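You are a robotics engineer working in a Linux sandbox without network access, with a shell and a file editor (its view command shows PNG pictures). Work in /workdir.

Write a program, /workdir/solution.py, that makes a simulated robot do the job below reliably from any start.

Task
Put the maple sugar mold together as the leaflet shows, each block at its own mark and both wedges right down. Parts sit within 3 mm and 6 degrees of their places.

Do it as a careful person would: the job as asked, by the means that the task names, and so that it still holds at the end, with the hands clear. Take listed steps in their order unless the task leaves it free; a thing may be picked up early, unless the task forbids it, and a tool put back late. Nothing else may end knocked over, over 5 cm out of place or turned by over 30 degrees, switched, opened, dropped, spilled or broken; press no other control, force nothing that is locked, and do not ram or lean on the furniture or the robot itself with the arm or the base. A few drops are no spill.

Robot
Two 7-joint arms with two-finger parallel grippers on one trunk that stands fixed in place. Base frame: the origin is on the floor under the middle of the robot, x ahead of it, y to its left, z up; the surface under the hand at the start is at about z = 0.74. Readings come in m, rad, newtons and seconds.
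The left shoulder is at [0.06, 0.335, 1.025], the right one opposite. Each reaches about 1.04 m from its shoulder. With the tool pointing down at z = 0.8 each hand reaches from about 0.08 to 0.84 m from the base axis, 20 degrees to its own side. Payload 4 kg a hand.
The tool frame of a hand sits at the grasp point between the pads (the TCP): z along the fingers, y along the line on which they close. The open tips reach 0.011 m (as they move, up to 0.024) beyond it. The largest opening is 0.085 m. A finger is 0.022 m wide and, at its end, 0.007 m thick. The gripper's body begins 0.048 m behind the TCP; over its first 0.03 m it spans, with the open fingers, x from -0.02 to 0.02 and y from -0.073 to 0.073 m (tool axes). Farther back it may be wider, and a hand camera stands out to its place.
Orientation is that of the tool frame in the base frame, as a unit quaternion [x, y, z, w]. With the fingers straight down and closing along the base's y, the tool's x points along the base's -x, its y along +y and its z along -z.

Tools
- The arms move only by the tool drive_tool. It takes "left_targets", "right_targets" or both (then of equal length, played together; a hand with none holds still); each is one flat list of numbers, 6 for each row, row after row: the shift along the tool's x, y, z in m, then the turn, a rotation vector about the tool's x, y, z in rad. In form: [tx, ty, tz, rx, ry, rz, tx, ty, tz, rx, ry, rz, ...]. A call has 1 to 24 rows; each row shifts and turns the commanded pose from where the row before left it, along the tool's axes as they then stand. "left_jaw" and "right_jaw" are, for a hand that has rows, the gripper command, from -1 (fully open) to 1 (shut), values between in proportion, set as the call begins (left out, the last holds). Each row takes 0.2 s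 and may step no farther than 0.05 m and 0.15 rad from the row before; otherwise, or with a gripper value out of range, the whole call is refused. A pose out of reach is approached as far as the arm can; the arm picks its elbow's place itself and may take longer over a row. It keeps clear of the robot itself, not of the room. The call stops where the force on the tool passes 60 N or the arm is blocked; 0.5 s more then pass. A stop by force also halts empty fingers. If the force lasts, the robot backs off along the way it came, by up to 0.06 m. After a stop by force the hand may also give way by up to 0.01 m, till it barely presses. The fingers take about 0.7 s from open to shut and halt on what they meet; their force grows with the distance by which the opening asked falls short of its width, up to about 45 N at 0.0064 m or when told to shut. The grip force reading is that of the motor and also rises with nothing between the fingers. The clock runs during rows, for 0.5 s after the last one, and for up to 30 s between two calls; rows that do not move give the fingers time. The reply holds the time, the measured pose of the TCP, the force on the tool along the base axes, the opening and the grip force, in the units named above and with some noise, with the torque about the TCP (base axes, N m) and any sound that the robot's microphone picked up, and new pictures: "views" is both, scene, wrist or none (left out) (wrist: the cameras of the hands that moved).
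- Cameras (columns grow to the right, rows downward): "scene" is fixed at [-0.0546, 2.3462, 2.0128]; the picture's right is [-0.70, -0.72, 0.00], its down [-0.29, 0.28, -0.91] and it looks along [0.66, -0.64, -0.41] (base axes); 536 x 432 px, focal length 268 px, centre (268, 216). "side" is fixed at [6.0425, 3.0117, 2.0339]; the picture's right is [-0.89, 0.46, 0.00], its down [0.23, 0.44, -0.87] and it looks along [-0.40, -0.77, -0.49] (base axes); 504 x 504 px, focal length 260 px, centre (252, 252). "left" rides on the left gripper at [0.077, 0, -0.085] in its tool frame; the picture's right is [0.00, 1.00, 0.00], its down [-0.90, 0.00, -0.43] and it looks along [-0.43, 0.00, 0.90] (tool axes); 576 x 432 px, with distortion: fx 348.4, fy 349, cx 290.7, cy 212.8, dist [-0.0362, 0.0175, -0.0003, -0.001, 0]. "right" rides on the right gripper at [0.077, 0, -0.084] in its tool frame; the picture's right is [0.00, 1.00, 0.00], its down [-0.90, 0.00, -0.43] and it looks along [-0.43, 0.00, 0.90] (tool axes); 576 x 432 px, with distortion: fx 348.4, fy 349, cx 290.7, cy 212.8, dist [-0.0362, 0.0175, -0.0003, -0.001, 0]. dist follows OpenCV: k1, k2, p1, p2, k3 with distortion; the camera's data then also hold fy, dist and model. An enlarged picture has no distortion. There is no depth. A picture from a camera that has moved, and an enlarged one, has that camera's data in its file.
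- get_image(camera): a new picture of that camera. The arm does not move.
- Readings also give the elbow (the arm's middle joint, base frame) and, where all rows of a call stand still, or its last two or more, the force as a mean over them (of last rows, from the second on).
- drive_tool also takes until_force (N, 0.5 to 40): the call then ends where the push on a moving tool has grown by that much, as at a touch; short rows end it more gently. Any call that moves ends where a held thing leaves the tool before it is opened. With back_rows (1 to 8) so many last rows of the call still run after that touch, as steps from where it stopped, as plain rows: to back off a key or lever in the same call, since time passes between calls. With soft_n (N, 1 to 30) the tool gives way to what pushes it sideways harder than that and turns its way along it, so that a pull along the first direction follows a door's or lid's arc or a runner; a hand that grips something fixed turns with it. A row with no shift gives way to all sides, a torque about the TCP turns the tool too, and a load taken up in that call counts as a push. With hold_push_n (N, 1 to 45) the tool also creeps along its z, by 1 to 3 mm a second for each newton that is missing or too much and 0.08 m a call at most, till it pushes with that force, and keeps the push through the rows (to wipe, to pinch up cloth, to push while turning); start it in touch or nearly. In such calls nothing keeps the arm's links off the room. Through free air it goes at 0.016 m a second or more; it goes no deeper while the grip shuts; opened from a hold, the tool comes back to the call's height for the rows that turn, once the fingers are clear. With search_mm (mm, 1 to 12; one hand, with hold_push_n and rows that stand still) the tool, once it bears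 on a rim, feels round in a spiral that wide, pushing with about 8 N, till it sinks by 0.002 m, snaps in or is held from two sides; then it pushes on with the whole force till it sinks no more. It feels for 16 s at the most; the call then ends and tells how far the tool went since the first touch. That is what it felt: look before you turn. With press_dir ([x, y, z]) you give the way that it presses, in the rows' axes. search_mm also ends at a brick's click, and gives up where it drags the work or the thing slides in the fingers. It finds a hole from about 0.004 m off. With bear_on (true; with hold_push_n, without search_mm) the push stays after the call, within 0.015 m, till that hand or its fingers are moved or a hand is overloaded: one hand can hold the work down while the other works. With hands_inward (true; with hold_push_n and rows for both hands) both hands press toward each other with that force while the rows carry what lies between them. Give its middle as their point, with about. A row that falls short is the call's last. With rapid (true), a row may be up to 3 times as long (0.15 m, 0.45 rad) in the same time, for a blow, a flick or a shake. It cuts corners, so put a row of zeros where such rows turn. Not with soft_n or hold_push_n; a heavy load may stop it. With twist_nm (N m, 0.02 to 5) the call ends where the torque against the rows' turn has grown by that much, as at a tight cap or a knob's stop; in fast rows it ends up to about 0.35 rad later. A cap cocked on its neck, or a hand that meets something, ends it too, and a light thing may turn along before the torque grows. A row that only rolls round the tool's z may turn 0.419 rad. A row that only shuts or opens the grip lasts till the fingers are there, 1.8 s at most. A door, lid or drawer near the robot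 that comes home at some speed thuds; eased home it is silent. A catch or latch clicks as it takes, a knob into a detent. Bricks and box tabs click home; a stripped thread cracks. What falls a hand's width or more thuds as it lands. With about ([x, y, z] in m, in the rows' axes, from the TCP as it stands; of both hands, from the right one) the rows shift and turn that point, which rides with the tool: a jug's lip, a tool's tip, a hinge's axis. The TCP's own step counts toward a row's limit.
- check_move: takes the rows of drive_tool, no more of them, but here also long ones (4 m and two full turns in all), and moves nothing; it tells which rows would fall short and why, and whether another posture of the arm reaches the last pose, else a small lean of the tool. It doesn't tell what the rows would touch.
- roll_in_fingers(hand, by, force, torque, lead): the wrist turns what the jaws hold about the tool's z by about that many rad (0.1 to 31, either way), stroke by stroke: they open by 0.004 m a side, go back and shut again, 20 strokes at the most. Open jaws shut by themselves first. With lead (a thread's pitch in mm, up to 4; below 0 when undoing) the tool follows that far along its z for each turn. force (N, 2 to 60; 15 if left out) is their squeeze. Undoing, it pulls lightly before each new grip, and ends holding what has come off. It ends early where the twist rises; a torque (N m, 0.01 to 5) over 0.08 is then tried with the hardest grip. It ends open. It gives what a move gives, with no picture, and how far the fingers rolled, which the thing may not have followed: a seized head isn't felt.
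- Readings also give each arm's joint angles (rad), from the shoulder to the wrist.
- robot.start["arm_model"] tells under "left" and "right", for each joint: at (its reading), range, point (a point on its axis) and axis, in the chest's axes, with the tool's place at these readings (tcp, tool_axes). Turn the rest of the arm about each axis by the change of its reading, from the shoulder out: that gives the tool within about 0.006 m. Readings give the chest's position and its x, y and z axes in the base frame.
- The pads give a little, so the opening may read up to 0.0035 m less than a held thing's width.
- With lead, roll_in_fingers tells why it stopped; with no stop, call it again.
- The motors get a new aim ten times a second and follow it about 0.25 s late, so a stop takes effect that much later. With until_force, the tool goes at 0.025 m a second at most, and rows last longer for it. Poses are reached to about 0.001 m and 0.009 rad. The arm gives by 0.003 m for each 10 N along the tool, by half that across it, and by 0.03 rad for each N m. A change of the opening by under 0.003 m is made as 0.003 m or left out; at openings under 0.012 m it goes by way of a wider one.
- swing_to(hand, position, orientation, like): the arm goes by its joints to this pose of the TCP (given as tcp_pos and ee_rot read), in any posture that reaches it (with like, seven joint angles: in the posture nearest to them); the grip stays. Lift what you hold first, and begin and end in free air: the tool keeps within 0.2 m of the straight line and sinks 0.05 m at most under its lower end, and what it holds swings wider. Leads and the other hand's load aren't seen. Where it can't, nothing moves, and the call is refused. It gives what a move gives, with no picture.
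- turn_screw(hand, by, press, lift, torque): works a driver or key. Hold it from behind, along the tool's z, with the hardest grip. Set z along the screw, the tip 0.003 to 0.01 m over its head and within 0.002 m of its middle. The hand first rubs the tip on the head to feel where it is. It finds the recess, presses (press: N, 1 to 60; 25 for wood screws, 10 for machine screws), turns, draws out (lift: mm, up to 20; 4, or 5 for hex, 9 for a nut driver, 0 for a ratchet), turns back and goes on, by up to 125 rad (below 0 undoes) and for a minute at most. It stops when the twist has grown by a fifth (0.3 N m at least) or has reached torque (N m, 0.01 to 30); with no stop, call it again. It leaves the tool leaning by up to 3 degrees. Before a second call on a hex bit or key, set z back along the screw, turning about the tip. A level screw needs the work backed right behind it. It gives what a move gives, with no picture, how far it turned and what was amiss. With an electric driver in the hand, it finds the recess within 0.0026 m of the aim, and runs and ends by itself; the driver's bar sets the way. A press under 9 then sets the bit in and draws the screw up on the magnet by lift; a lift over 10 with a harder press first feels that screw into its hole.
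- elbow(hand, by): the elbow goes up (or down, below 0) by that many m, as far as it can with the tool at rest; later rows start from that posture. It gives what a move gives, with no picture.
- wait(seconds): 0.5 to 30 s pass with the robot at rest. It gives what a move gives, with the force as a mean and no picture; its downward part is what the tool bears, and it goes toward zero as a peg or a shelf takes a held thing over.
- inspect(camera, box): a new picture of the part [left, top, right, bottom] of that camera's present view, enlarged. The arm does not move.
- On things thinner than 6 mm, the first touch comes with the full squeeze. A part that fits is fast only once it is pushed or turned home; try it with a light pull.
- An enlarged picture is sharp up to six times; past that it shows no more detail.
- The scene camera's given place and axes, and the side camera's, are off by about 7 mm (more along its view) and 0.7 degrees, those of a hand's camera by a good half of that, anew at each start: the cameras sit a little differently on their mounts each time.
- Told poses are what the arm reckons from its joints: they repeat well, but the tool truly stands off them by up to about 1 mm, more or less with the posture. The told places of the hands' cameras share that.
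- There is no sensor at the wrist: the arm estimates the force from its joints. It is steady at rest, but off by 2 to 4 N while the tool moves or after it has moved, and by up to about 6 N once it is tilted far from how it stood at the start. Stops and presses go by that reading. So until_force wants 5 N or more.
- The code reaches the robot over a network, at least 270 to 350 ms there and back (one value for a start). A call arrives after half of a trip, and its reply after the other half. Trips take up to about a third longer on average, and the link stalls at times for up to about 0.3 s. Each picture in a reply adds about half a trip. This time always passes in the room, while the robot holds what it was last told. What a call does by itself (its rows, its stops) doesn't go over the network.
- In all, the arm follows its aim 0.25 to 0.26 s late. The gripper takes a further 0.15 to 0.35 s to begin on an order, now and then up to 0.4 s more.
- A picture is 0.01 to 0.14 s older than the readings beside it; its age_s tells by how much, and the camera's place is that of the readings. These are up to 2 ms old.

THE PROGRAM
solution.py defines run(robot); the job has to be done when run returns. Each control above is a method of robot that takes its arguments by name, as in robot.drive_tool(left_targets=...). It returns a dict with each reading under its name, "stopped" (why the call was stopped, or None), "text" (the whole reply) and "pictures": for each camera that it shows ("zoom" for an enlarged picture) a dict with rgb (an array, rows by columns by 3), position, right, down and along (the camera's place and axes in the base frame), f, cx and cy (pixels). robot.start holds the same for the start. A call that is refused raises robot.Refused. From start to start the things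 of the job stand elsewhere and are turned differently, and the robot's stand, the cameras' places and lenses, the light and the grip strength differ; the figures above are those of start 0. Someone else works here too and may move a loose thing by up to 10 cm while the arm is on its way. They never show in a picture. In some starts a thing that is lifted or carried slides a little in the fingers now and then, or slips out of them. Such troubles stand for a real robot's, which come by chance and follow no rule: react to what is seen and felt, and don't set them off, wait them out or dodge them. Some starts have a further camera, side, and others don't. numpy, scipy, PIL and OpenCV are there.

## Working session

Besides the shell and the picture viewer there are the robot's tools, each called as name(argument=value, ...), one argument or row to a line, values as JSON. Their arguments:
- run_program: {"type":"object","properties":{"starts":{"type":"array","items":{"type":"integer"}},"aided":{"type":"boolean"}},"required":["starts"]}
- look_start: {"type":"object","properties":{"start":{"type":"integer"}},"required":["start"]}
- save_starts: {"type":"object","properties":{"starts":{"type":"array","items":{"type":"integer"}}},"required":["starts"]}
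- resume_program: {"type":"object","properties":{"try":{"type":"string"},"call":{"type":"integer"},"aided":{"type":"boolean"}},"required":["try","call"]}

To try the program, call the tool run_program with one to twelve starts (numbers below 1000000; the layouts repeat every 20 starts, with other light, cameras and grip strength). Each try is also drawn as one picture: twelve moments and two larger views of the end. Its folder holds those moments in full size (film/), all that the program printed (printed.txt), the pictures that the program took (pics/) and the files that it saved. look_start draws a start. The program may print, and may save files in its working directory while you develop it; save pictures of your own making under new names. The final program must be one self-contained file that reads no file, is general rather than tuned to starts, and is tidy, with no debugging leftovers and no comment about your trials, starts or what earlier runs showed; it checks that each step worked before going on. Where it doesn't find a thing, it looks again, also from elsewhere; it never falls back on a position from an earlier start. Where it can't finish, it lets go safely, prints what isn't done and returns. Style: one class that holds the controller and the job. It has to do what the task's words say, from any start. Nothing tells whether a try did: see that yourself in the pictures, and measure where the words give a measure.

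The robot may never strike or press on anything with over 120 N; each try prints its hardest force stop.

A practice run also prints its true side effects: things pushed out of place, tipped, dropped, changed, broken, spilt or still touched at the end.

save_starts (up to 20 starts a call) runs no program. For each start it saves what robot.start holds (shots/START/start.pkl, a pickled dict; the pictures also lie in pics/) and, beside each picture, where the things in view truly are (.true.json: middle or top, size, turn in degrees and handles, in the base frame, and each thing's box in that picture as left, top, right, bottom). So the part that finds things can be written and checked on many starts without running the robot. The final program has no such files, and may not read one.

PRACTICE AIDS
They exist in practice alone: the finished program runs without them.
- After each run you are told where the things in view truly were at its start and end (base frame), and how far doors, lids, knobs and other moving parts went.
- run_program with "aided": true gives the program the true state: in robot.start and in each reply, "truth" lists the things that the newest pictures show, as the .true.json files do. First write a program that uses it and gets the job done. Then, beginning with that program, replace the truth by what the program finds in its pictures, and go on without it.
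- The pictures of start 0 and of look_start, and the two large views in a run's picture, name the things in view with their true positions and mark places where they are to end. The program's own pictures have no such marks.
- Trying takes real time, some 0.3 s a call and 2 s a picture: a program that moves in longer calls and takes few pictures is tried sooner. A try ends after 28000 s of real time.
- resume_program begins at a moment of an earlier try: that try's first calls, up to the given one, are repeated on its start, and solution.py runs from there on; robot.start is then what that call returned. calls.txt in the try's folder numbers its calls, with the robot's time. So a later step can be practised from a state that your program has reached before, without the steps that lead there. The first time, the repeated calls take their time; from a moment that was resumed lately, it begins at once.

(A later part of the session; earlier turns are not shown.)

```bash
cd /workdir && sed -n 700,975p src/e_job.py
```

```text
        wanted = [thing for thing in wanted if room_around(thing.shape, thing.pose, mold) < 0.004] or wanted
        plan = self.choose([plan for thing in wanted for station in self.seat_stations(thing)
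                            for plan in self.options(thing, self.pick_station(thing.pose), station)])
        for thing in wanted if not plan else ():
            picks = self.options(thing, self.pick_station(thing.pose))
            passing = self.plan_pass(thing, picks)
            plan = passing and self.choose([passing[0]]) or self.choose([pick for pick in picks if pick.cost < np.inf])
            if plan:
                break
        if not plan:
            self.trouble_spot = wanted[0].pose[:3, 3]
            self.draw_clear(wanted[0])
            raise RuntimeError(f'the {wanted[0].kind} could not be gripped where it lay')
        if self.grasp(plan):
            self.lift(plan.hand)

    def draw_clear(self, thing):
        """Presses the shut fingertips on a thing that is hemmed in, and draws it to where it can be gripped."""
        plan = self.plan_draw(thing)
        if plan:
            hand, start, end = plan.hand, thing.pose, plan.stations[-1].pose
            self.travel(hand, raised(start @ plan.grasp, 0.02), 0)
            self.feel_toward(hand, raised(start @ plan.grasp, -0.02), 6)
            way = glide(self.aim[hand], end @ inverse(start) @ self.aim[hand], step=0.004)
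            self.drive(hand, way, hold_push_n=7, press_dir=(-self.tool[hand][2, :3]).tolist())
            self.drive(hand, glide(self.aim[hand], raised(self.tool[hand], 0.03), step=0.01))
            thing.pose = end

    def deliver(self, hand):
        """Sets the held part into a seat. If the hold suits none, the other hand takes it, or it is put down."""
        thing = self.held[hand]
        if thing.troubles < 2:
            plan = self.choose([plan for station in self.seat_stations(thing) for plan in self.options(thing, station)])
            if plan:
                return self.set_in(plan)
            passing = self.plan_pass(thing, self.options(thing))
            if passing:
                return self.hand_over(*passing)
        self.put_down(hand)

    def hand_over(self, giver, taker, meeting):
        """Passes the held thing to the other hand in the air."""
        thing = giver.thing
        self.park(taker.hand)
        self.travel(giver.hand, meeting @ giver.grasp)
        self.see_held(self.picture(giver.hand), thing)
        others = self.bodies() + self.hand_body(giver.hand)
        mistake = self.hover_over(taker, taker.width + 0.016, others)
        taker.grasp, thing.grip = inverse(mistake) @ taker.grasp, inverse(self.tool[giver.hand]) @ thing.pose
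        self.close_on(taker, others)
        self.let_go(giver.hand, giver.width + 0.012)
        self.park(giver.hand)
        self.see_held(self.picture(taker.hand), thing)

    def put_down(self, hand):
        """Sets the held thing on a free part of the table."""
        thing = self.held[hand]
        plan = self.choose([plan for station in self.table_stations(thing) for plan in self.options(thing, station)])
        if not plan:
            raise RuntimeError(f'there is no place to put the {thing.kind} down')
        target = plan.stations[0].pose @ plan.grasp
        self.travel(hand, raised(target, 0.03))
        self.feel_toward(hand, raised(target, -0.006), 7, 0.004)
        self.let_go(hand, plan.openings[0])
        self.trouble_spot = thing.pose[:3, 3]

    def lay_down(self, hand):
        """Lowers the held thing where it is until it bears on something, and lets go."""
        self.feel_toward(hand, raised(self.aim[hand], self.table - self.aim[hand][2, 3]), 7, 0.005)
        self.let_go(hand, self.gap(hand) + 0.01)

    def sight(self, hand, seat):
        view = self.picture(hand)
        self.see_held(view, self.held[hand])
        self.see_mold(view, seat)

    def insert(self, hand, seat):
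        """Lowers the held part through the seat's gates, lining it up by sight at each and feeling its way down."""
        thing, (push, proud) = self.held[hand], FITS[seat.kind]

        def tool_for(height, x=0, y=0):
            return shift(*self.base.pose[:3, :3] @ (x, y, height)) @ self.seat_pose(seat) @ inverse(thing.grip)

        def passed(gate, floor):
            self.sight(hand, seat)
            heights = self.offset_from(seat, thing)[:, 2]
            limit = min(floor + 0.005, (floor + gate) / 2) if floor > 0 else proud
            return heights.mean() < limit and np.ptp(heights) < 0.004

        self.travel(hand, tool_for(seat.gates[0, 0] + 0.018, *seat.gates[0, 1:]))
        self.sight(hand, seat)
        floors = [*(seat.gates[1:, 0] + 0.004), seat.release or -0.002 - push / 4000]
        for (height, *aside), floor in zip(seat.gates, floors):
            for number in range(3):
                if number or height == seat.gates[0, 0]:
                    self.settle(hand, tool_for(height + 0.006, *aside))
                    self.sight(hand, seat)
                above, below = tool_for(height + 0.004, *aside), tool_for(height - 0.0041, *aside)
                self.settle(hand, above)
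                way = swayed(glide(above, below, step=0.00025), self.base.pose[:3, 0])
                self.drive(hand, way + glide(below, tool_for(floor, *aside), step=0.002), until_force=push)
                if passed(height, floor):
                    break
                if seat.kind not in ('yoke', 'wedge'):
                    self.feel_round(hand)
                    if passed(height, floor):
                        break
            else:
                raise RuntimeError(f'the {seat.name} does not go in')

    def set_in(self, plan):
        """Sets the held part into the plan's seat and lets go."""
        hand, thing, (station,) = plan.hand, plan.thing, plan.stations
        thing.grip, thing.pose = thing.grip @ station.same, thing.pose @ station.same
        self.insert(hand, station.seat)
        self.let_go(hand, plan.openings[0])
        if not station.seat.release:
            self.check_seat(hand, thing, station.seat)

    def press_home(self, thing, seat):
        """Presses a part that stands in its seat right down with the shut fingertips."""
        plan = self.choose(self.options(thing, self.pick_station(thing.pose)))
        if not plan:
            raise RuntimeError(f'the {seat.name} cannot be reached')

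        def on_top(height):
            top = apply(self.seat_pose(seat), (0, 0, thing.shape.high[2] + height))
            return pose_of(top, (thing.pose @ plan.grasp)[:3, :3]) @ shift(z=-tip_depth(0))

        self.travel(plan.hand, on_top(0.06), 0)
        self.see_mold(self.picture(plan.hand), seat)
        self.settle(plan.hand, on_top(seat.release + 0.012))
        self.feel_toward(plan.hand, on_top(-0.006), 15)
        self.back_off(plan.hand, 0.06)
        self.set_gap(plan.hand, 0.05)
        self.check_seat(plan.hand, thing, seat)

    def check_seat(self, hand, thing, seat):
        """Looks whether the part that was just let go sits in its seat, the right way round."""
        view = self.picture(hand)
        self.see_mold(view, seat)
        fit, _ = turned_right([view], thing.shape, self.fit_in_seat([view], thing, seat), self.bodies(thing))
        seen = Record(kind=thing.kind, shape=thing.shape, pose=fit.pose)
        if fit.count < 50 or fit.support < 0.62 or not self.sits_in(seat, seen):
            raise RuntimeError(f'the {seat.name} does not sit right')
        self.mark_seated(thing, seat)
        self.setbacks = 0

    # ------------------------------------------------------------ the base

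    def base_strain(self, pose):
        """How far the seats would lie beyond easy reach of the hands on their parts' sides, with the base so."""
        worst = 0.0
        for seat in itertools.chain(*self.steps):
            side = np.mean([thing.pose[1, 3] for thing in self.things if thing.kind == seat.kind] or [0])
            offset = (pose @ seat.pose)[:2, 3] - SHOULDER['left' if side > 0 else 'right'][:2]
            worst = max(worst, np.linalg.norm(offset) - 0.67)
        return worst

    def draw_base_near(self):
        """Slides the base by its end wall to where all its seats are within easy reach."""
        base, start, others = self.base, self.base.pose, self.bodies(*self.mold())
        needed = min(0.012, room_around(base.shape, start, others) - 0.001)
        self.base_moves += 1

        def clear(one, other):
            return all(room_around(base.shape, pose, others) > needed for pose in glide(one, other, None, 0.02, 0.1))

        def somewhere(middle, spread):
            x, y, yaw = self.rng.normal(middle, spread)
            return nudged(start, [x - start[0, 3], y - start[1, 3], 0, 0, 0, yaw])

        ends = [somewhere((0.48, 0.0, 0), (0.06, 0.05, 0.4)) for _ in range(800)]
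        ends = [end for end in ends if self.base_strain(end) <= 0 and self.room_to_edge(base.shape, end) > 0.025]
        ends.sort(key=lambda end: np.dot(apart(start, end), (1, 0.1)))
        ends = [end for end in ends if room_around(base.shape, end, others) > 0.02][:25]
        stops = [start] + [somewhere((start[0, 3] - 0.05, start[1, 3], 0), (0.05, 0.015, 0.25)) for _ in range(60)]
        ways = ((stop, end) for stop in stops if clear(start, stop) for end in ends if clear(stop, end))
        for stop, end in itertools.islice(ways, 6):
            goal = Record(pose=end, lift=0.04, plays=(0.005, 0.003), margin=None, cost=0)
            plan = self.choose(self.options(base, self.pick_station(start), goal))
            if plan:
                if self.grasp(plan):
                    self.slide_base(plan, [stop, end])
                return

    def slide_base(self, plan, corners):
        """Draws the gripped base over the table through these poses, and lets go."""
        hand, base = plan.hand, self.base
        tools = [self.aim[hand], *(corner @ inverse(base.pose) @ self.aim[hand] for corner in corners)]
        try:
            self.held[hand] = None
            self.drive(hand, [pose for ends in zip(tools, tools[1:]) for pose in glide(*ends, None, 0.01, 0.04)])
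        finally:
            self.move_mold(self.tool[hand] @ base.grip)
            self.let_go(hand, plan.openings[1])
        self.see_mold(self.picture(hand))

    # ------------------------------------------------------------ the whole job

    def recover(self):
        """Backs off from where something went wrong, and looks until everything is accounted for again.

        When setbacks go on, the loose parts are all sought afresh.
        """
        spot, self.trouble_spot = self.trouble_spot, None
        for hand in (self.active, OTHER[self.active]):
            if self.tool[hand][2, 3] < self.table + 0.13:
                self.back_off(hand, 0.06)
        self.unwind()
        views = self.look_round(spot) if self.base else []
        if self.setbacks in (4, 7):
            for thing in self.loose():
                if thing.kind not in FITTINGS:
                    self.forget(thing)
        if not self.all_known():
            self.survey(views)

    def check_whole(self):
        """Looks over the finished mold from several sides. A part that is not in its seat leaves that seat open."""
        if not self.look_round(self.base.pose[:3, 3]):
            raise RuntimeError('the finished mold cannot be looked over')
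        self.done = not self.mold_lost and not self.open_seats()

    def advance(self):
        """Does what the state of things calls for next."""
        if self.trouble_spot is not None:
            return self.recover()
        self.unwind()
        holders = [hand for hand in HANDS if self.held[hand]]
        if self.mold_lost:
            self.survey()
            if self.mold_lost:
                raise RuntimeError('the base is not to be seen')
        elif holders:
            self.deliver(holders[0])
        elif not self.open_seats():
            self.check_whole()
        elif self.started_part():
            self.press_home(*self.started_part())
        elif len(self.mold()) == 1 and self.base_moves < 3 and self.base_strain(self.base.pose) > 0.015:
            self.draw_base_near()
        else:
            self.fetch()

    def clear_hands(self):
        """Puts down whatever is still held, and draws both hands away."""
        for hand in (self.active, OTHER[self.active]):
            for step in (self.put_down, self.lay_down, self.park):
                if self.held[hand] or step == self.park:
                    with suppress(RuntimeError, ValueError, self.robot.Refused):
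                        step(hand)

    def build(self):
        """Works on until the mold is whole or setbacks follow each other without end, and says how it stands."""
        for _ in range(160):
            if self.done or self.setbacks > 9:
                break
            try:
                self.advance()
            except (RuntimeError, ValueError, self.robot.Refused) as trouble:
                print(f'Setback: {trouble}.')
                self.setbacks += 1
                if self.trouble_spot is None:
                    self.trouble_spot = (self.tool[self.active] @ shift(z=0.03))[:3, 3]
                for thing in filter(None, self.held.values()):
                    thing.troubles += 1
        self.clear_hands()
        empty = [seat.name for seat in itertools.chain(*self.steps) if not self.at_seat(seat.name)]
        print('The mold is put together.' if self.done else f'Not done: {", ".join(empty) or "the last check"}.')


def run(robot):
    MoldBuilder(robot).build()
```

```bash
cd /workdir && cat dev/first.py dev/common.py dev/ungrip.py dev/debug_tail.py dev/make.sh; head -30 runs/032_start202/calls.txt | cut -c1-200; ls runs/032_start202/pics | head -60
```

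```text
import sys
SRC=sys.argv[1]
exec(open('/workdir/dev/ungrip.py').read().split("if __name__")[0].replace("exec(open('/workdir/dev/common.py').read())","exec(open('/workdir/dev/common.py').read().replace('/workdir/src/','/workdir/'+SRC+'/'))"))
import time
from multiprocessing import Pool
cases=[]
for d in sorted(glob.glob('/workdir/runs/02[0157]_start*')+glob.glob('/workdir/runs/030_start*')):
    r,s=int(d.split('/')[-1][:3]),int(d.split('start')[-1].split('_')[0]); Ls=open(d+'/log.txt').read().split('\n'); ns=[]
    if not Ls[0].startswith('CHECKPOINT 0'): continue
    for m in Ls:
        if m.startswith('STOCK'): first=m; break
        if m.startswith('  pic'): ns.append(int(m.split()[1]))
    cp=[int(l.split()[1]) for l in Ls if l.startswith('CHECKPOINT')][1]
    cases.append((d,r,s,cp,ns,first))
if len(sys.argv)>2: cases=[c for c in cases if str(c[2]) in sys.argv[2:]]
def one(c):
    d,r,s,cp,ns,first=c; job=load_job(d+'/state%d.pkl'%cp); old=job.loose(); t0=time.process_time()
    if not job.base: return '%d %d no base'%(r,s)
    V=[runview(r,s,n) for n in ns]
    for v in V: v.camera=v.tool@job.mount[v.hand]
    job.things=[job.base]; job.take_stock(V,(.2,-.72),(1.05,.72),.02); bad=[]
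    for t in job.loose():
        e=[max(apart(o.pose,t.pose@S)/np.array([.004,.1])) for o in old if o.kind==t.kind for S in SYMMETRIES[t.kind]]
        if (not e or min(e)>1) and t.kind!='leaflet': bad.append((t.kind,(apply(t.pose,t.shape.middle)*1e3).round().tolist(),[Rotation.from_matrix(o.pose[:3,:3]).as_euler('ZYX',True).round().tolist() for o in [t]+old if o.kind==t.kind]))
    return ' '.join(map(str,(r,s,job.missing() or '',bad or '','was '+first.split('missing')[1].split('lost')[0] if '{}' not in first else '','%.0fs'%(time.process_time()-t0))))
if __name__=='__main__':
    cv2.setNumThreads(1)
    with Pool(2) as P_:
        for l in P_.imap(one,cases): print(l,flush=True)
import sys,json,glob,pickle,os
src=''.join(open(f).read() for f in sorted(glob.glob('/workdir/src/[a-e]*.py')))
exec(src)
from PIL import Image
np.set_printoptions(precision=2,suppress=True,linewidth=170)
def view_from(p):
    cam=pose_of(p['position'],Rotation.from_matrix(np.array([p['right'],p['down'],p['along']]).T).as_matrix())
    rgb=p['rgb']; c=np.array([p['cx'],p['cy']])-0.5
    if 'dist' in p:
        K=np.array([[p['f'],0,c[0]],[0,p['fy'],c[1]],[0,0,1]]); K2=K.copy(); K2[1,1]=p['f']
        rgb=cv2.undistort(rgb,K,np.array(p['dist']),None,K2)
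    return Record(rgb=rgb,image=cv2.GaussianBlur(rgb.astype(np.float32),(0,0),0.7),camera=cam,told=cam,shares=None,focal=p['f'],centre=c,hand_bodies=[])
def load_pkl(f): return view_from(pickle.load(open(f,'rb'))[0])
def load_png(f):
    p=json.load(open(f[:-4]+'.json')); p['rgb']=np.array(Image.open(f).convert('RGB')); return view_from(p)
def overlay(view,bodies,k=2):
    im=cv2.resize(view.rgb,None,fx=k,fy=k,interpolation=cv2.INTER_CUBIC)
    for sh,po in bodies:
        P=apply(po,sh.points); ok=unobstructed(view,apply(po,sh.probes),list(bodies)+list(view.hand_bodies))&(np.einsum('nki,ni->nk',sh.normals,sh.points-apply(inverse(po),view.camera[:3,3])).prod(1)<=0)
        for u in project(view,P[ok]):
            if np.abs(u).max()<5000: cv2.circle(im,tuple(np.rint(((u+.5)*k-.5)*16).astype(int).tolist()),12,(0,255,255),-1,cv2.LINE_AA,4)
    return im
def save(ims,cols,out,rot=True):
    h=max(i.shape[0] for i in ims); w=max(i.shape[1] for i in ims)
    W=np.zeros((h*((len(ims)+cols-1)//cols),w*cols,3),np.uint8)
    for i,im in enumerate(ims):
        if rot: im=im[::-1,::-1]
        W[(i//cols)*h:(i//cols)*h+im.shape[0],(i%cols)*w:(i%cols)*w+im.shape[1]]=im
    Image.fromarray(W).save(out,quality=90)
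def P(x,y,z,yaw): return shift(x,y,z)@turn('z',yaw*DEG)
def rectify(view,plane,xs,ys,res=0.2):
    X,Y=np.meshgrid(np.arange(xs[0],xs[1],res),np.arange(ys[1],ys[0],-res))
    u=project(view,apply(plane,np.stack([X,Y,0*X],-1)*MM)).astype(np.float32)
    return cv2.remap(view.rgb,u,None,cv2.INTER_CUBIC)
def gridded(view,plane,xs,ys,res=0.2,g=10):
    im=rectify(view,plane,xs,ys,res); ov=im.copy()
    for x in np.arange(np.ceil(xs[0]/g)*g,xs[1],g):
        u=int(round((x-xs[0])/res)); cv2.line(ov,(u,0),(u,im.shape[0]),(0,255,255),1); cv2.putText(im,'%d'%x,(u+2,12),0,0.4,(255,255,255),1); cv2.putText(ov,'%d'%x,(u+2,12),0,0.4,(255,255,255),1)
    for y in np.arange(np.ceil(ys[0]/g)*g,ys[1],g):
        v=int(round((ys[1]-y)/res)); cv2.line(ov,(0,v),(im.shape[1],v),(0,255,255),1); cv2.putText(im,'%d'%y,(2,v-2),0,0.4,(255,255,255),1); cv2.putText(ov,'%d'%y,(2,v-2),0,0.4,(255,255,255),1)
    return cv2.addWeighted(im,.65,ov,.35,0)
from scipy.spatial import cKDTree
def dimfit(build,params,groups,iters=5,free=None,show=None,spread=[.004]*3+[.01]*3):
    """groups: list of [views, pose, others]"""
    names=free or list(params)
    for it in range(iters):
        sh=build(**params); D=[]
        for n in names:
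            s2=build(**{**params,n:params[n]+0.01}); d,i=cKDTree(np.c_[s2.points,np.abs(s2.directions)*1e-3]).query(np.c_[sh.points,np.abs(sh.directions)*1e-3]); dd=(s2.points[i]-sh.points)/0.01; dd[d>5e-5]=0; D.append(dd)
        D=np.stack(D,2); K=len(names); N=K+6*len(groups)
        A=[];b=[];w=[]
        for g,G in enumerate(groups):
            r=fit_pose(G[0],sh,G[1],spread,G[2] if len(G)>2 else (),search=it==0); G[1]=r.pose
            if it==iters-1: print(' support %.2f'%r.support,end='')
            for v in G[0]:
                ch,st,sl=edge_profiles(v,sh,r.pose,G[2] if len(G)>2 else (),8,5000)
                off,wt=nearest_edges(st,np.zeros(len(ch)))
                row=np.zeros((len(ch),N)); row[:,:K]=np.einsum('ni,nik->nk',sl[:,:3]@r.pose[:3,:3],D[ch]); row[:,K+6*g:K+6*g+6]=sl
                A.append(row);b.append(off);w.append(wt)
        A=np.vstack(A);b=np.concatenate(b);w=np.concatenate(w);x=np.zeros(N)
        pr=np.r_[np.ones(K)*0.5,np.tile(np.array(spread)**-2.,len(groups))]
        for wd in (3,2,1.5,1,1):
            t=w/(1+((b-A@x)/wd)**2)**2; H=(A.T*t)@A+np.diag(pr); x=np.linalg.solve(H,A.T@(t*b))
        for i,n in enumerate(names): params[n]+=x[i]
        for g,G in enumerate(groups): G[1]=nudged(G[1],x[K+6*g:K+6*g+6])
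    sd=np.sqrt(np.diag(np.linalg.inv(H)))
    print('\n',', '.join('%s %.2f(%.2f)'%(n,params[n],sd[i]) for i,n in enumerate(names)))
    return build(**params)
def L(r,*ns): return [load_pkl(glob.glob(f'/workdir/runs/{r:03d}_*/{n}.pkl')[0]) for n in ns]
def dataset(s):
    f=f'/workdir/runs/007_start{s}/views.pkl' if s else '/workdir/runs/006_start0/views.pkl'
    V=pickle.load(open(f,'rb'))[:11]; out=[]; truth=[]
    for p in V:
        v=view_from(p); v.hand=p['hand']; v.tool=p['tool']; v.gap=p['gap']; out.append(v)
        for t in p.get('truth') or []:
            if not any(t['name']==u['name'] and np.abs(np.subtract(t['centre'],u['centre'])).max()<.004 for u in truth): truth.append(t)
    return out,truth
NAMES={'mold base':'base','tree block':'tree','heart block':'heart','star block':'star','divider':'divider','mold side':'side','yoke':'yoke','wedge':'wedge','mold frame board':'frame board','mold print board':'print board'}
def truth_pose(t):
    sh=SHAPES[NAMES[t['name']]]
    return P(*t['centre'],t['yaw'])@shift(*(-(sh.low+sh.high)/2))
STARTS=[0,2,4,6,7,10,14,16,17]
def reference():
    R=pickle.load(open('/workdir/dev/ref.pkl','rb'))
    H=make_shape("hand",smooth=hand_solids(.085)[:7],step=50)
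    for V,_ in R.values():
        for v in V: v.image=cv2.GaussianBlur(v.rgb.astype(np.float32),(0,0),0.7); v.hand_bodies=[(H,v.tool)]; v.shares=None
    return R
def layout(s):
    T=[]
    for f in sorted(glob.glob(f'/workdir/shots/{s}/pics/*.true.json')):
        d=json.load(open(f)); d=d if isinstance(d,list) else d.get('things',d)
        for t in d:
            if 'centre' in t and not any(t['name']==u['name'] and np.abs(np.subtract(t['centre'],u['centre'])).max()<.004 for u in T): T.append(t)
    return T
def plan_image(bodies,label='',k=420):
    im=np.full((int(k*.95),int(k*1.3),3),255,np.uint8)
    uv=lambda p:np.c_[(0.65-p[:,1])*k,(1.1-p[:,0])*k].astype(np.int32)
    col={'base':(230,180,100),'side':(190,80,50),'yoke':(70,40,20),'wedge':(255,0,255),'divider':(200,140,0),'leaflet':(200,200,200),'tree':(0,160,0),'heart':(255,0,0),'star':(220,220,0)}
    for n,p in sorted(bodies,key=lambda b:'board' not in b[0]):
        for i,so in enumerate(SHAPES[n].solids):
            h=cv2.convexHull(uv(apply(p,so))); cv2.fillConvexPoly(im,h,col.get(n,(150,180,220)))
            if n=='base' or 'board' in n: cv2.polylines(im,[h],True,(0,0,0))
    for g in (1,-1): cv2.circle(im,tuple(uv(np.array([[.06,.335*g]]))[0].tolist()),int(.70*k),(0,0,255))
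    cv2.putText(im,label,(5,20),0,.7,(0,0,0),2); return im
def rundir(r,s): return (glob.glob(f'/workdir/runs/{r:03d}_start{s}') or glob.glob(f'/workdir/runs/{r:03d}_start{s}_*'))[0]
def runview(r,s,n):
    d=rundir(r,s); f=sorted(glob.glob(d+'/pics/*_zoom.png'),key=lambda f:int(os.path.basename(f).split('_')[0]))[n-1]; p=pickle.load(open(d+'/v%03d.pkl'%n,'rb'))
    rgb=np.array(Image.open(f).convert('RGB')); v=Record(rgb=rgb,shares=None,image=cv2.GaussianBlur(rgb.astype(np.float32),(0,0),0.7),**p)
    v.hand_bodies=[(hand_at(v.gap).jaws,v.tool)]; return v
exec(open('/workdir/dev/common.py').read())
def load_job(f):
    job=MoldBuilder.__new__(MoldBuilder); state,_,_=pickle.load(open(f,'rb')); vars(job).update(state); job.steps=leaflet_steps()
    seats={s.name:s for s in itertools.chain(*job.steps)}
    for t in job.things: t.shape=SHAPES[t.kind]; t.seat=t.seat and seats[t.seat.name]
    job.park=lambda h:None; job.can_work_at=lambda *a:True
    return job
if __name__=='__main__':
    rng=np.random.default_rng(1); files=sorted(glob.glob('/workdir/runs/021_*/state*.pkl')); tally={}; bad=[]
    while sum(v[0] for v in tally.values())<int(sys.argv[1]):
        f=files[rng.integers(len(files))]; job=load_job(f)
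        held=[t for t in job.held.values() if t]
        if not held or not job.open_seats(): continue
        t=held[0]; job.held=dict.fromkeys(HANDS)
        goal=job.seat_pose(job.open_seats()[0])[:3,3]; u=rng.random()
        p=t.pose[:3,3]*(1-u)+goal*u+rng.normal(size=3)*.03
        r=RESTINGS[rng.integers(6)]; c=apply(r,t.shape.corners)
        if np.ptp(c[:,2])>0.05 : continue
        others=job.bodies(t)
        for h in (0,.011):
            pose=shift(p[0],p[1],job.table+h-c[:,2].min())@turn('z',rng.uniform(-3.14,3.14))@shift(*-(c.min(0)+c.max(0))/2*[1,1,0])@r
            if room_around(t.shape,raised(pose,.002),others)>0 and (h==0 or room_around(t.shape,raised(pose,-.003),others)<0): break
        else: continue
        t.pose=pose
        plan=job.choose(job.options(t,job.pick_station(t)))
        k=tally.setdefault(t.kind if t.kind not in MARKS else 'block',[0,0]); k[0]+=1; k[1]+=plan is None
        if plan is None: bad.append((f,[i for i,x in enumerate(job.things) if x is t][0],pose))
    print(tally); pickle.dump(bad,open('/workdir/dev/bad.pkl','wb'))


# ======== development only
import pickle, time, traceback, sys
np.set_printoptions(precision=2, suppress=True, linewidth=200)
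K6 = np.array([1e3] * 3 + [1 / DEG] * 3)
LOG = open('log.txt', 'w')
def log(*a): _print(*a, file=LOG, flush=True)
_print = print
def print(*a, **k):
    _print(*a, **k); log('SAID', *a)
    if sys.exc_info()[0]: log('   at', ' < '.join('%s:%d' % (f.name, f.lineno) for f in traceback.extract_tb(sys.exc_info()[2])[::-1] if f.name != 'g'))
STATE = Record(n=0, calls=0, view=None, job=None, depth=0, drops=0)
def wrap_method(name, before=None, after=None):
    f = getattr(MoldBuilder, name)
    if isinstance(vars(MoldBuilder)[name], staticmethod): f = lambda self, *a, f=f: f(*a)
    def g(self, *a, **k):
        if before: before(self, *a, **k)
        t = time.process_time()
        r = f(self, *a, **k)
        if after: after(self, r, time.process_time() - t, *a, **k)
        return r
    setattr(MoldBuilder, name, g)
def snap(self):
    v = STATE.view
    if v is not None:
        pickle.dump(dict(camera=v.camera, tool=v.tool, focal=v.focal, centre=v.centre, hand=v.hand, gap=STATE.gap, mount=self.mount[v.hand],
                         bodies=[(t.kind, t.pose.copy(), t.seat.name if t.seat else None) for t in self.things]), open('v%03d.pkl' % v.n, 'wb'))
def after_picture(self, v, dt, hand):
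    v.n = STATE.n; STATE.view = v; STATE.gap = self.gap(hand); snap(self)
    log('  pic', v.n, hand)
wrap_method('picture', after=after_picture)
_fit = fit_pose
FITLOG = []
def fit_pose(views, shape, guess, spread, others=(), search=True):
    r = _fit(views, shape, guess, spread, others, search)
    STATE.lastfit = r
    if STATE.depth == 0: FITLOG.append((shape.kind, r))
    return r
def before_see(self, *a): FITLOG.clear(); STATE.before = {id(t): t.pose for t in self.things}
def after_see(self, r, dt, view, thing=None, *a):
    snap(self)
    t = thing if hasattr(thing, 'shape') else self.base
    f = next((f for k, f in FITLOG if np.allclose(f.pose, t.pose, atol=1e-7)), FITLOG[0][1])
    mates = [(k, '%.2f' % g.support, g.count) for k, g in FITLOG if k != 'mold'] if t is self.base else ''
    log('    see', t.kind, '%.2f' % f.support, f.count, 'n%d' % len(FITLOG), twist_between(STATE.before[id(t)], t.pose) * K6, *[' '.join(map(str, m)) for m in mates])
for _n in ('see_thing', 'see_held', 'see_mold'): wrap_method(_n, before_see, after_see)
def quiet(self, *a): STATE.depth += 1; STATE.before = {id(t): t.pose for t in self.things}; STATE.keep = list(self.things)
def loud(self, r, dt, *a):
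    STATE.depth -= 1; snap(self)
    log('STOCK %.0fs' % dt, 'missing', self.missing(), 'lost', self.mold_lost, 'table %.4f' % self.table)
    for t in self.things:
        if id(t) not in STATE.before or max(apart(STATE.before[id(t)], t.pose) / np.array([.003, .06])) > 1:
            log('    +', t.kind, apply(t.pose, t.shape.middle) * 1e3, Rotation.from_matrix(t.pose[:3, :3]).as_euler('ZYX', True).round(0), t.seat.name if t.seat else '')
wrap_method('take_stock', quiet, loud)
def after_choose(self, p, dt, options):
    if p is None: return log('CHOOSE none of', len(options), '%.1fs' % dt)
    log('CHOOSE', describe(p), 'of', len(options), '%.1fs' % dt)
def describe(p):
    return ' '.join(map(str, (p.thing.kind, p.hand, [s.seat.name for s in p.stations if hasattr(s, 'seat')], 'cost %.2f' % p.cost, 'tip', (p.grasp @ shift(z=tip_depth(p.width)))[:3, 3] * 1e3, 'dir', p.grasp[:3, 2],
        'w %.0f' % (p.width * 1e3), np.round(np.array(p.openings) * 1e3), 'lean', np.round([np.arccos(-(s.pose @ p.grasp)[2, 2]) / DEG for s in p.stations]))))
wrap_method('choose', after=after_choose)
wrap_method('plan_pass', after=lambda self, r, dt, *a: log('PASS %.1fs' % dt, *((describe(r[0]), '\n   ->', describe(r[1]), '\n   at', r[2][:3, 3], [(r[2] @ p.grasp)[:3, 2] for p in r[:2]]) if r else ['none'])))
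def after_sight(self, r, dt, hand, seat):
    o = self.offset_from(seat, self.held[hand]) * 1e3; log('   offset', o.min(0), o.max(0))
wrap_method('sight', after=after_sight)
def after_seated(self, r, dt, t, s):
    snap(self); log('SEATED', s.name)
def after_fit_in_seat(self, f, dt, views, t, s):
    o = self.offset_from(s, Record(kind=t.kind, shape=t.shape, pose=f.pose)) * 1e3
    if f.support < 0.62 or np.abs(o).max() > 4 or len(views) == 1 or not self.open_seats(): log('   check', s.name[-12:], '%.2f' % f.support, f.count, o.min(0).round(1), o.max(0).round(1))
wrap_method('fit_in_seat', after=after_fit_in_seat)
wrap_method('left_its_seat', after=lambda self, r, dt, views, t: r and log('   STRAY', t.seat.name))
wrap_method('mark_seated', after=after_seated)
for _n in ('recover', 'put_down', 'hand_over', 'survey', 'press_home'): wrap_method(_n, before=lambda self, *a, n=_n: log(n.upper()))
def after_aim(self, r, dt, hand, asked):
    R, k = self.readings, STATE.last
    e = np.linspace(SHOULDER['left'], R['left_elbow'], 10); d = np.linalg.norm(np.c_[e[:, 0] - .27, np.maximum(min(self.left_edge, 1) + .05 - e[:, 1], 0), np.maximum(e[:, 2] - 1.02, 0)], axis=1).min()
    STATE.rail = min(getattr(STATE, 'rail', 9), d)
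    if 'blocked' in (R['stopped'] or ''): _print('BLOCKED', R['stopped'])
    log('  drive t%.0f' % R['t'], hand[0], len(k[hand + '_targets']) // 6, 'err', twist_between(asked, self.tool[hand]) * K6, 'F', np.array(R[hand + '_wrist_force']).round(1), 'gap %.1f' % (self.gap(hand) * 1e3), ('q %s est %.1f el %s' % (np.round(R[hand + '_joint angles'], 1), wrist_angles(hand, self.tool[hand])[2], np.round(R[hand + '_elbow'], 2))) if len(k[hand + '_targets']) > 36 and 'until_force' not in k else '',
        'SEARCH' if 'search_mm' in k else 'uf%d' % k['until_force'] if 'until_force' in k else '', R['stopped'] or '', [l for l in R['text'].split('\n') if 'sound' in l.lower() or 'heard' in l.lower()] or '')
wrap_method('follow_aim', after=after_aim)
class Counting:
    def __init__(self, robot): self.robot = robot; self.start = robot.start; self.Refused = robot.Refused
    def __getattr__(self, name):
        def call(**k):
            STATE.calls += 1; STATE.last = k; STATE.n += name == 'inspect'
            r = getattr(self.robot, name)(**k)
            if name == 'check_move' and 'fall short' in r['text']: log('  CHECK', r['text'][:6], r['text'][r['text'].find('('):][:200], 'of', len(list(k.values())[0]) // 6)
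            if name == 'swing_to': log('  SWING')
            return r
        return call
def checkpoint(self, *a):
    log('CHECKPOINT', STATE.calls)
    state = {k: v for k, v in vars(self).items() if k not in ('robot', 'readings')}
    shapes = [vars(t).pop('shape') for t in self.things]
    pickle.dump((state, STATE.calls, STATE.n), open('state%d.pkl' % STATE.calls, 'wb'))
    for t, s in zip(self.things, shapes): t.shape = s
wrap_method('advance', before=checkpoint)
_drive = MoldBuilder.drive
DICE = np.random.default_rng()
def dropping(self, hand, poses, gap=None, **options):
    t = self.held[hand]
    if DROPS and t and t.kind != 'base' and not self.held[OTHER[hand]] and sys._getframe(1).f_code.co_name == 'try_travel' and STATE.drops < DROPS[0] and DICE.random() < DROPS[1].get(t.kind, 0.15) and self.tool[hand][2, 3] < 0.95 and poses[-1][2, 3] < 0.95:
        STATE.drops += 1; k = DICE.integers(1, len(poses) + 1)
        _drive(self, hand, poses[:k]); log('DROP', t.kind, t.pose[:3, 3], k, len(poses)); _print('DROP', t.kind)
        _drive(self, hand, [self.aim[hand]], t.width + 0.012); _drive(self, hand, [self.aim[hand]], 0); raise RuntimeError('caught again')
    _drive(self, hand, poses, gap, **options)
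MoldBuilder.drive = dropping
DROPS = None
def run(robot):
    robot = Counting(robot)
    if RESUME:
        job = MoldBuilder.__new__(MoldBuilder); job.robot = robot
        state, STATE.calls, STATE.n = pickle.load(open(RESUME, 'rb')); job.done = False; job.left_edge = 0.504; vars(job).update(state); job.steps = leaflet_steps()
        seats = {s.name: s for s in itertools.chain(*job.steps)}
        for t in job.things: t.shape = SHAPES[t.kind]; t.seat = t.seat and seats[t.seat.name]
        job.note(robot.wait(seconds=0.5))
    else:
        job = MoldBuilder(robot)
    try:
        job.build()
    except Exception as e:
        log(traceback.format_exc()); print('CRASH', repr(e))
    print('seated', sum(bool(t.seat) for t in job.things), 't', job.readings['t'], 'cpu %.0f' % time.process_time(), 'rail %.2f edge %.2f' % (STATE.rail, job.left_edge))
#!/bin/sh
# make.sh [final | run start call]
cd /workdir; cat src/[a-e]_*.py > solution.py
if [ "$1" != final ]; then
  cat dev/debug_tail.py >> solution.py
  if [ -n "$3" ]; then echo "RESUME = '/workdir/runs/$(printf %03d $1)_start$2/state$3.pkl'" >> solution.py; else echo "RESUME = None" >> solution.py; fi
fi
python -m py_compile solution.py && wc -l solution.py
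1 0.3 s check_move
2 3.3 s drive_tool
3 3.6 s check_move
4 9.2 s drive_tool
5 13.0 s drive_tool
6 13.3 s check_move
7 16.1 s drive_tool
8 17.4 s wait
9 17.7 s inspect
10 18.1 s check_move
11 20.9 s drive_tool
12 22.2 s wait
13 22.5 s inspect
14 23.0 s check_move
15 26.0 s drive_tool
16 27.3 s wait
17 27.6 s inspect
18 28.0 s check_move
19 30.8 s drive_tool
20 32.1 s wait
21 32.4 s inspect
22 32.9 s check_move
23 35.6 s drive_tool
24 37.0 s wait
25 37.2 s inspect
26 37.7 s check_move
27 40.3 s drive_tool
28 40.6 s check_move
29 43.4 s drive_tool
30 44.7 s wait
000_left.json
000_left.png
000_right.json
000_right.png
000_scene.json
000_scene.png
011_zoom.json
011_zoom.png
016_zoom.json
016_zoom.png
021_zoom.json
021_zoom.png
025_zoom.json
025_zoom.png
030_zoom.json
030_zoom.png
038_zoom.json
038_zoom.png
043_zoom.json
043_zoom.png
048_zoom.json
048_zoom.png
052_zoom.json
052_zoom.png
057_zoom.json
057_zoom.png
065_zoom.json
065_zoom.png
070_zoom.json
070_zoom.png
074_zoom.json
074_zoom.png
081_zoom.json
081_zoom.png
087_zoom.json
087_zoom.png
092_zoom.json
092_zoom.png
099_zoom.json
099_zoom.png
103_zoom.json
103_zoom.png
108_zoom.json
108_zoom.png
114_zoom.json
114_zoom.png
120_zoom.json
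120_zoom.png
124_zoom.json
124_zoom.png
133_zoom.json
133_zoom.png
137_zoom.json
137_zoom.png
146_zoom.json
146_zoom.png
152_zoom.json
152_zoom.png
155_zoom.json
155_zoom.png
```

save_starts(
  starts=[202],
)

```text
shots/202: start.pkl, pics/000_scene.true.json, pics/000_right.true.json, pics/000_left.true.json
```

```bash
cd /workdir && cat runs/032_start202/pics/011_zoom.json; echo; cat src/d_search.py
```

```text
{"position": [0.4428, -0.3061, 1.1389], "right": [0.2107, 0.9775, -0.0], "down": [0.9074, -0.1956, 0.372], "along": [0.3636, -0.0784, -0.9282], "f": 341.8, "cx": 289.7, "cy": 214.8, "age_s": 0.094}


# ---------------------------------------------------------------- finding things by colour and bulk

# Colours relative to the green table: log(red / green), log(green / blue), log(brightness).
# Each entry is the mean, the spread, and how the first two go together.
COLOURS = {
    'table': ((0.01, 0.0, -0.1), (0.04, 0.025, 0.4), 0.0),
    'board': ((0.12, -0.19, 0.2), (0.025, 0.025, 0.4), 0.4),
    'paper': ((0.24, -0.11, 0.65), (0.02, 0.018, 0.2), 0.3),
    'wood': ((0.40, 0.21, 0.42), (0.06, 0.07, 0.28), 0.7),
    'side': ((0.62, 0.09, -0.16), (0.12, 0.12, 0.5), 0.88),
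    'yoke': ((0.41, 0.02, -0.45), (0.06, 0.07, 0.5), 0.8),
    'wedge': ((0.24, -0.04, 0.55), (0.05, 0.06, 0.3), 0.75),
    'tree': ((-0.11, 0.29, -0.04), (0.08, 0.07, 0.3), 0.0),
    'heart': ((1.03, -0.02, 0.06), (0.17, 0.08, 0.3), 0.0),
    'star': ((0.42, 0.84, 0.35), (0.07, 0.26, 0.3), 0.3),
}
PAINT = {'base': ['wood'], 'divider': ['wood'], 'frame board': ['board'], 'print board': ['board'],
         'leaflet': ['paper'], **{kind: [kind] for kind in ('side', 'yoke', 'wedge', 'table')},
         **{kind: ['wood', kind] for kind in MARKS}, 'mold': ['wood', 'side', 'yoke', *MARKS]}
CELL = np.array([0.004, 0.004, 0.006])


def paint_of(kind, others):
    """A kind's colour classes. In bright light a wedge looks like paper, which counts once the leaflet is known."""
    return PAINT[kind] + ['paper'] * (kind == 'wedge' and any(shape.kind == 'leaflet' for shape, _ in others))


def colour_shares(image):
    """For each colour class, how likely each pixel is to show it."""
    light = np.log(image + 4)
    green = (light[..., 1] - light[..., [0, 2]].max(2) > 0.08) & (image[..., 1] > 30)
    light -= np.median(light[green], 0) if green.any() else 0
    tone = np.dstack([light[..., 0] - light[..., 1], light[..., 1] - light[..., 2], light.mean(2)])
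    odds = {}
    for name, (mean, spread, bond) in COLOURS.items():
        u, v, w = np.moveaxis((tone - np.float32(mean)) / np.float32(spread), 2, 0)
        distance = (u * u - 2 * bond * u * v + v * v) / (1 - bond ** 2) + w * w
        odds[name] = (1 + distance / 8) ** -6 * float(np.prod(spread) * np.sqrt(1 - bond ** 2)) ** -0.5
    total = sum(odds.values()) + 0.02
    return {name: value / total for name, value in odds.items()}


def covered(view, bodies):
    """Which pixels of the flattened picture the bodies cover, with a margin."""
    mask = np.zeros(view.image.shape[:2], np.uint8)
    for shape, pose in bodies:
        for solid in shape.solids:
            outline = cv2.convexHull(np.clip(project(view, apply(pose, solid)), -1e4, 1e4).astype(np.int32))
            cv2.fillConvexPoly(mask, outline, 1)
    return cv2.dilate(mask, np.ones((9, 9))).ravel() > 0


def colour_space(views, low, high, headroom=0.0):
    """A grid of cells between two corners, and the pixel on which each cell falls in each view.

    Loose things are sought with their lowest points up to the headroom above the grid's floor.
    """
    cells = np.stack(np.meshgrid(*map(np.arange, low, high, CELL), indexing='ij'), -1).astype(np.float32)
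    sights = []
    for view in views:
        pixels = project(view, cells.reshape(-1, 3))
        seen = np.flatnonzero(in_frame(view, pixels))
        flat = np.rint(pixels[seen]).astype(np.int32) @ np.int32([1, view.image.shape[1]])
        free = ~covered(view, view.hand_bodies)[flat]
        view.shares = view.shares or colour_shares(view.image)
        sights.append((view, seen[free].astype(np.int32), flat[free]))
    return Record(low=np.array(low), size=cells.shape[:3], sights=sights, headroom=headroom, evidence={})


def evidence_for(space, kind, others=()):
    """How well the views agree that each cell has this kind's colour. What the leaflet shows does not count."""
    if kind in space.evidence:
        return space.evidence[kind]
    total, count = np.zeros((2, np.prod(space.size)), np.float32)
    for view, seen, flat in space.sights:
        share = sum(view.shares[name] for name in paint_of(kind, others))
        if kind in FITTINGS:
            share = share + 0.6 * (1 - sum(view.shares[name] for name in {'table', 'board', *PAINT[kind]}))
        counted = ~covered(view, [body for body in others if body[0].kind == 'leaflet'])[flat]
        total[seen] += counted * np.log(0.15 + 0.85 * share).ravel()[flat]
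        count[seen] += counted
    space.evidence = {kind: np.exp((total - 0.3) / (count + 0.2)).reshape(space.size)}
    return space.evidence[kind]


def table_outline(views, height):
    """The convex hull of the large patches of the table's colour."""
    space = colour_space(views, (0.1, -0.9, height), (1.1, 0.9, height + MM))
    _, labels, stats, _ = cv2.connectedComponentsWithStats(np.uint8(evidence_for(space, 'table')[..., 0] > 0.6))
    cells = np.argwhere(np.isin(labels, 1 + np.flatnonzero(stats[1:, cv2.CC_STAT_AREA] > 1500)))
    if not len(cells):
        raise RuntimeError('the table is not to be seen')
    return ConvexHull(space.low[:2] + cells * CELL[:2])


def likely_poses(space, shape, resting, tilt, others, most):
    """Poses at which the shape fills cells of its colour and leaves those around it free.

    It rests this way up, give or take the tilt.
    """
    evidence, rng = evidence_for(space, shape.kind, others), np.random.default_rng(0)
    corners = apply(resting, shape.corners)
    low, high = corners.min(0), corners.max(0)
    radius = np.linalg.norm((high - low)[:2]) / 2
    inner = rng.uniform(low, np.minimum(high, [1, 1, low[2] + 0.06]), (12000, 3))
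    shell = inner + unit(rng.normal(size=inner.shape) * [1, 1, 0]) * (0.009 + 0.13 * radius)
    depth, gap = (clearance(shape.faces, apply(inverse(resting), points)) for points in (inner, shell))
    inner, shell = (points[(depth < -MM) & (gap > 0.003)][:100] for points in (inner, shell))
    anchor = inner[np.linalg.norm(inner - inner.mean(0), axis=1).argmin()]
    offsets = np.vstack([inner, shell]) - anchor
    weights = np.repeat([1, -0.7], len(inner)) / len(inner)

    def rotation(trials):
        return Rotation.from_euler('ZYX', trials[..., 3:]).as_matrix()

    def score(trials):
        points = offsets @ rotation(trials).transpose(0, 2, 1) + trials[:, None, :3]
        index = np.clip((points - space.low) / CELL + 0.5, 0, np.subtract(space.size, 1)).astype(np.int32)
        return evidence[tuple(np.moveaxis(index, 2, 0))] @ weights

    lowest = space.low[2] + anchor[2] - low[2]
    highest = lowest + (0 if shape.kind in FLAT else space.headroom)
    anchors = space.low + np.argwhere(evidence > 0.45) * CELL
    anchors = rng.permutation(anchors[(anchors[:, 2] > lowest - 0.004) & (anchors[:, 2] < highest + 0.004)])[:6000]
    for other, pose in others:
        anchors = anchors[clearance(other.faces, apply(inverse(pose), anchors)) > 0.002]
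    if not len(anchors):
        return []
    trials = np.c_[anchors[rng.integers(len(anchors), size=40000)], rng.uniform(-np.pi, np.pi, 40000),
                   rng.uniform(-tilt, tilt, (40000, 2))]
    trials = trials[np.argsort(-np.concatenate([score(batch) for batch in np.split(trials, 40)]))[:4000]]
    found, freedom = [], [1, 1, 0.4 + tilt, 1 / radius, tilt / radius, tilt / radius]
    while len(trials) and len(found) < 2 * most:
        best = trials[0]
        near = np.linalg.norm(trials[:, :2] - best[:2], axis=1) < 0.012 + 0.15 * radius
        trials = trials[~(near & (np.cos(trials[:, 3] - best[3]) > 0.85))]
        for step in np.repeat((0.008, 0.005, 0.003, 0.002), 4 if tilt else 1):
            around = np.vstack([best, best + rng.normal(size=(120, 6)) * step * freedom])
            around[:, 2] = np.clip(around[:, 2], lowest, highest)
            best = around[score(around).argmax()]
        if not any(np.linalg.norm(best[:2] - known[:2]) < 0.01 and np.cos(best[3] - known[3]) > 0.95
                   for _, known in found):
            found.append((score(best[None])[0], best))
    found.sort(key=lambda entry: -entry[0])
    return [pose_of(best[:3], rotation(best)) @ shift(*-anchor) @ resting for _, best in found[:most]]


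def turn_about_middle(shape, axis, angle):
    return shift(*shape.middle) @ turn(axis, angle) @ shift(*-shape.middle)


def look_alikes(shape, pose):
    """The turns after which the shape, as it lies, has nearly the same outline."""
    turns = [('z', 2)] * (shape.kind not in ('wedge', 'divider', 'leaflet'))
    if shape.kind in (*MARKS, 'print board'):
        turns += [('z', 1), ('z', 3)]
    if pose[2, 2] < 0.7:
        turns += [('x', 2), ('y', 2)] + [('x', 1), ('x', 3)] * (shape.kind == 'divider')
    return [turn_about_middle(shape, axis, quarters * np.pi / 2) for axis, quarters in turns]


def turned_right(views, shape, fit, others):
    """The fit, or that of a look-alike turn which the pictures bear out clearly better, and that turn.

    Creases that find an edge count for a fit and the others against it, so a feature tells at either end.
    """
    trials = [(fit, np.eye(4))] + [(fit_pose(views, shape, fit.pose @ twin, [0.002] * 3 + [0.02] * 3, others), twin)
                                   for twin in look_alikes(shape, fit.pose)]
    return max(trials, key=lambda trial: trial[0].count * (trial[0].support - 0.5) + 6 * (trial[0] is fit))


def share_in_view(view, shape, pose):
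    points = apply(pose, shape.points[::len(shape.points) // 30])
    return (in_frame(view, project(view, points)) & unobstructed(view, points, view.hand_bodies)).mean()


def best_views(views, shape, pose, most):
    """The views that show the most of the shape, and from nearest."""
    worth = [share_in_view(view, shape, pose) / np.linalg.norm(view.camera[:3, 3] - pose[:3, 3]) for view in views]
    return [views[index] for index in np.argsort(worth)[::-1][:most]]


def colour_match(views, shape, pose, others):
    """How well the pictures show the shape's colours where this pose would put them."""
    kind = shape.kind
    points = np.random.default_rng(0).uniform(shape.low, shape.high, (600, 3))
    patches = [(points[clearance(shape.faces, points) < -MM][:100], paint_of(kind, others))]
    if kind in MARKS and pose[2, 2] > 0.7:
        points = box(np.arange(-20, 21, 2), np.arange(-20, 21, 2), [19])
        outline = motif(kind)[:, :2].astype(np.float32)
        depth = np.array([cv2.pointPolygonTest(outline, point[:2], True) for point in points])
        patches += [(points[depth > 1] * MM, [kind]), (points[(depth < -2.5) & (depth > -8)] * MM, ['wood'])]
    match = 1.0
    for points, names in patches:
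        points, shares = apply(pose, points), [0.0]
        for view in views:
            pixels = project(view, points)
            seen = in_frame(view, pixels) & unobstructed(view, points, [*view.hand_bodies, *others])
            columns, rows = np.rint(pixels[seen]).astype(int).T
            shares.extend(sum(view.shares[name][rows, columns] for name in names))
        match = min(match, np.mean(shares))
    return match


def best_fit(views, shape, guess, others):
    """The best of the fits from a rough guess: level, tilted or turned round. Its merit also counts the colours.

    The bare base is sought before the cameras are calibrated, when views still disagree, and so in one view.
    """
    radius = np.linalg.norm(shape.high - shape.low) / 2
    views = best_views(views, shape, guess, 1 if shape.kind == 'base' else 4)

    def attempt(start, slack, tilt, yaw):
        fit = fit_pose(views, shape, start, [slack, slack, 0.004, tilt, tilt, yaw], others)
        match = colour_match(views, shape, fit.pose, others)
        fit.merit = fit.support * min(match + 0.1, 1) ** 0.3 * min(fit.count / 150, 1) ** 0.5 - 0.1 * tilt
        return fit

    tilts = (0.005,) if shape.kind in FLAT else (0.01, min(0.006 / radius, 0.2))
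    fits = [attempt(guess, 0.004 + 0.03 * radius, tilt, 0.02 + 0.007 / radius) for tilt in tilts]
    best = max(fits, key=lambda fit: fit.merit)
    if best.support > 0.4:
        fits += [attempt(best.pose @ twin, 0.002, 0.02, 0.03) for twin in (np.eye(4), *look_alikes(shape, best.pose))]
    return max(fits, key=lambda fit: fit.merit)


def could_rest(shape, pose, others, floor):
    """Whether a thing at this pose bears on something and cuts into nothing. Wedges and dividers stand in racks."""
    racked = shape.kind in ('wedge', 'divider') and pose[2, 2] > 0.9
    boards = [body for body in others if 'board' in body[0].kind and not racked]
    solid = [body for body in others if 'board' not in body[0].kind]
    borne = apply(pose, shape.corners)[:, 2].min() < floor + 0.025 or room_around(shape, pose, others) < 0.005
    return borne and room_around(shape, pose, solid) > -0.0025 and room_around(shape, pose, boards) > -0.005


def find(views, space, shape, wanted, others, hints=()):
    """Poses of up to so many things of this shape: upright, else lying on a face, else leaning on something.

    The hints are poses that are tried as well, for places where the colours would not give the thing away.
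    """
    flat, hinted = shape.kind in FLAT, (best_fit(views, shape, hint, others) for hint in hints)
    found = [fit for fit in hinted if fit.merit > 0.68]
    rounds = [(RESTINGS[:1], 0, 6 + 3 * wanted), (RESTINGS[1:], 0, 4), (RESTINGS, 45 * DEG, 6)]
    for restings, tilt, most in rounds[:1] if flat else rounds:
        known = others + [(shape, fit.pose) for fit in found if fit.merit > 0.75]
        guesses = [pose for resting in restings for pose in likely_poses(space, shape, resting, tilt, known, most)]
        fits = sorted((best_fit(views, shape, guess, known) for guess in guesses), key=lambda fit: -fit.merit)
        near_misses = [fit for fit in fits[:2] if tilt and 0.55 < fit.merit < 0.8]
        fits += [best_fit(views, shape, fit.pose @ turn_about_middle(shape, axis, angle), known)
                 for fit in near_misses for axis in 'xyz' for angle in (-0.3, 0.3)]
        fits, found = found + fits, []
        for fit in sorted(fits, key=lambda fit: -fit.merit - 0.05 * np.abs(fit.pose[2, :3]).max() ** 8):
            if fit.merit > (0.5 if flat else 0.6) and len(found) < wanted:
                if could_rest(shape, fit.pose, others + [(shape, other.pose) for other in found], space.low[2]):
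                    found.append(fit)
        if len(found) == wanted and min(fit.merit for fit in found) > 0.75:
            break
    return [fit.pose for fit in found]


def calibrate(views, base, height):
    """The twist for each hand's camera mount, and the base's pose, with which all views of the base agree best."""
    fits = [(view, fit_pose([view], SHAPES['base'], base, [0.008] * 3 + [0.015] * 3)) for view in views]
    fits = [(view, fit) for view, fit in fits if fit.support > 0.55 and fit.count > 150]
    wobble = np.diag([0.0005] * 3 + [0.0012] * 3) ** 2
    level = raised(levelled(base), height - base[2, 3])

    def misfits(values):
        twists, pose = dict(zip(HANDS, values.reshape(3, 6))), nudged(level, values[12:])
        result = [values[:12] / np.tile([0.005] * 3 + [0.008] * 3, 2), values[12:] / [1, 1, 0.001, 0.001, 0.001, 1]]
        for view, fit in fits:
            camera = view.tool @ nudged(inverse(view.tool) @ view.camera, twists[view.hand])
            error = twist_between(pose, camera @ inverse(view.camera) @ fit.pose)
            result.append(np.linalg.solve(np.linalg.cholesky(4 * np.linalg.inv(fit.information) + wobble), error))
        return np.concatenate(result)

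    values = least_squares(misfits, np.zeros(18), x_scale=0.001, loss='soft_l1', f_scale=2).x
    return dict(zip(HANDS, values.reshape(3, 6))), nudged(level, values[12:])
```

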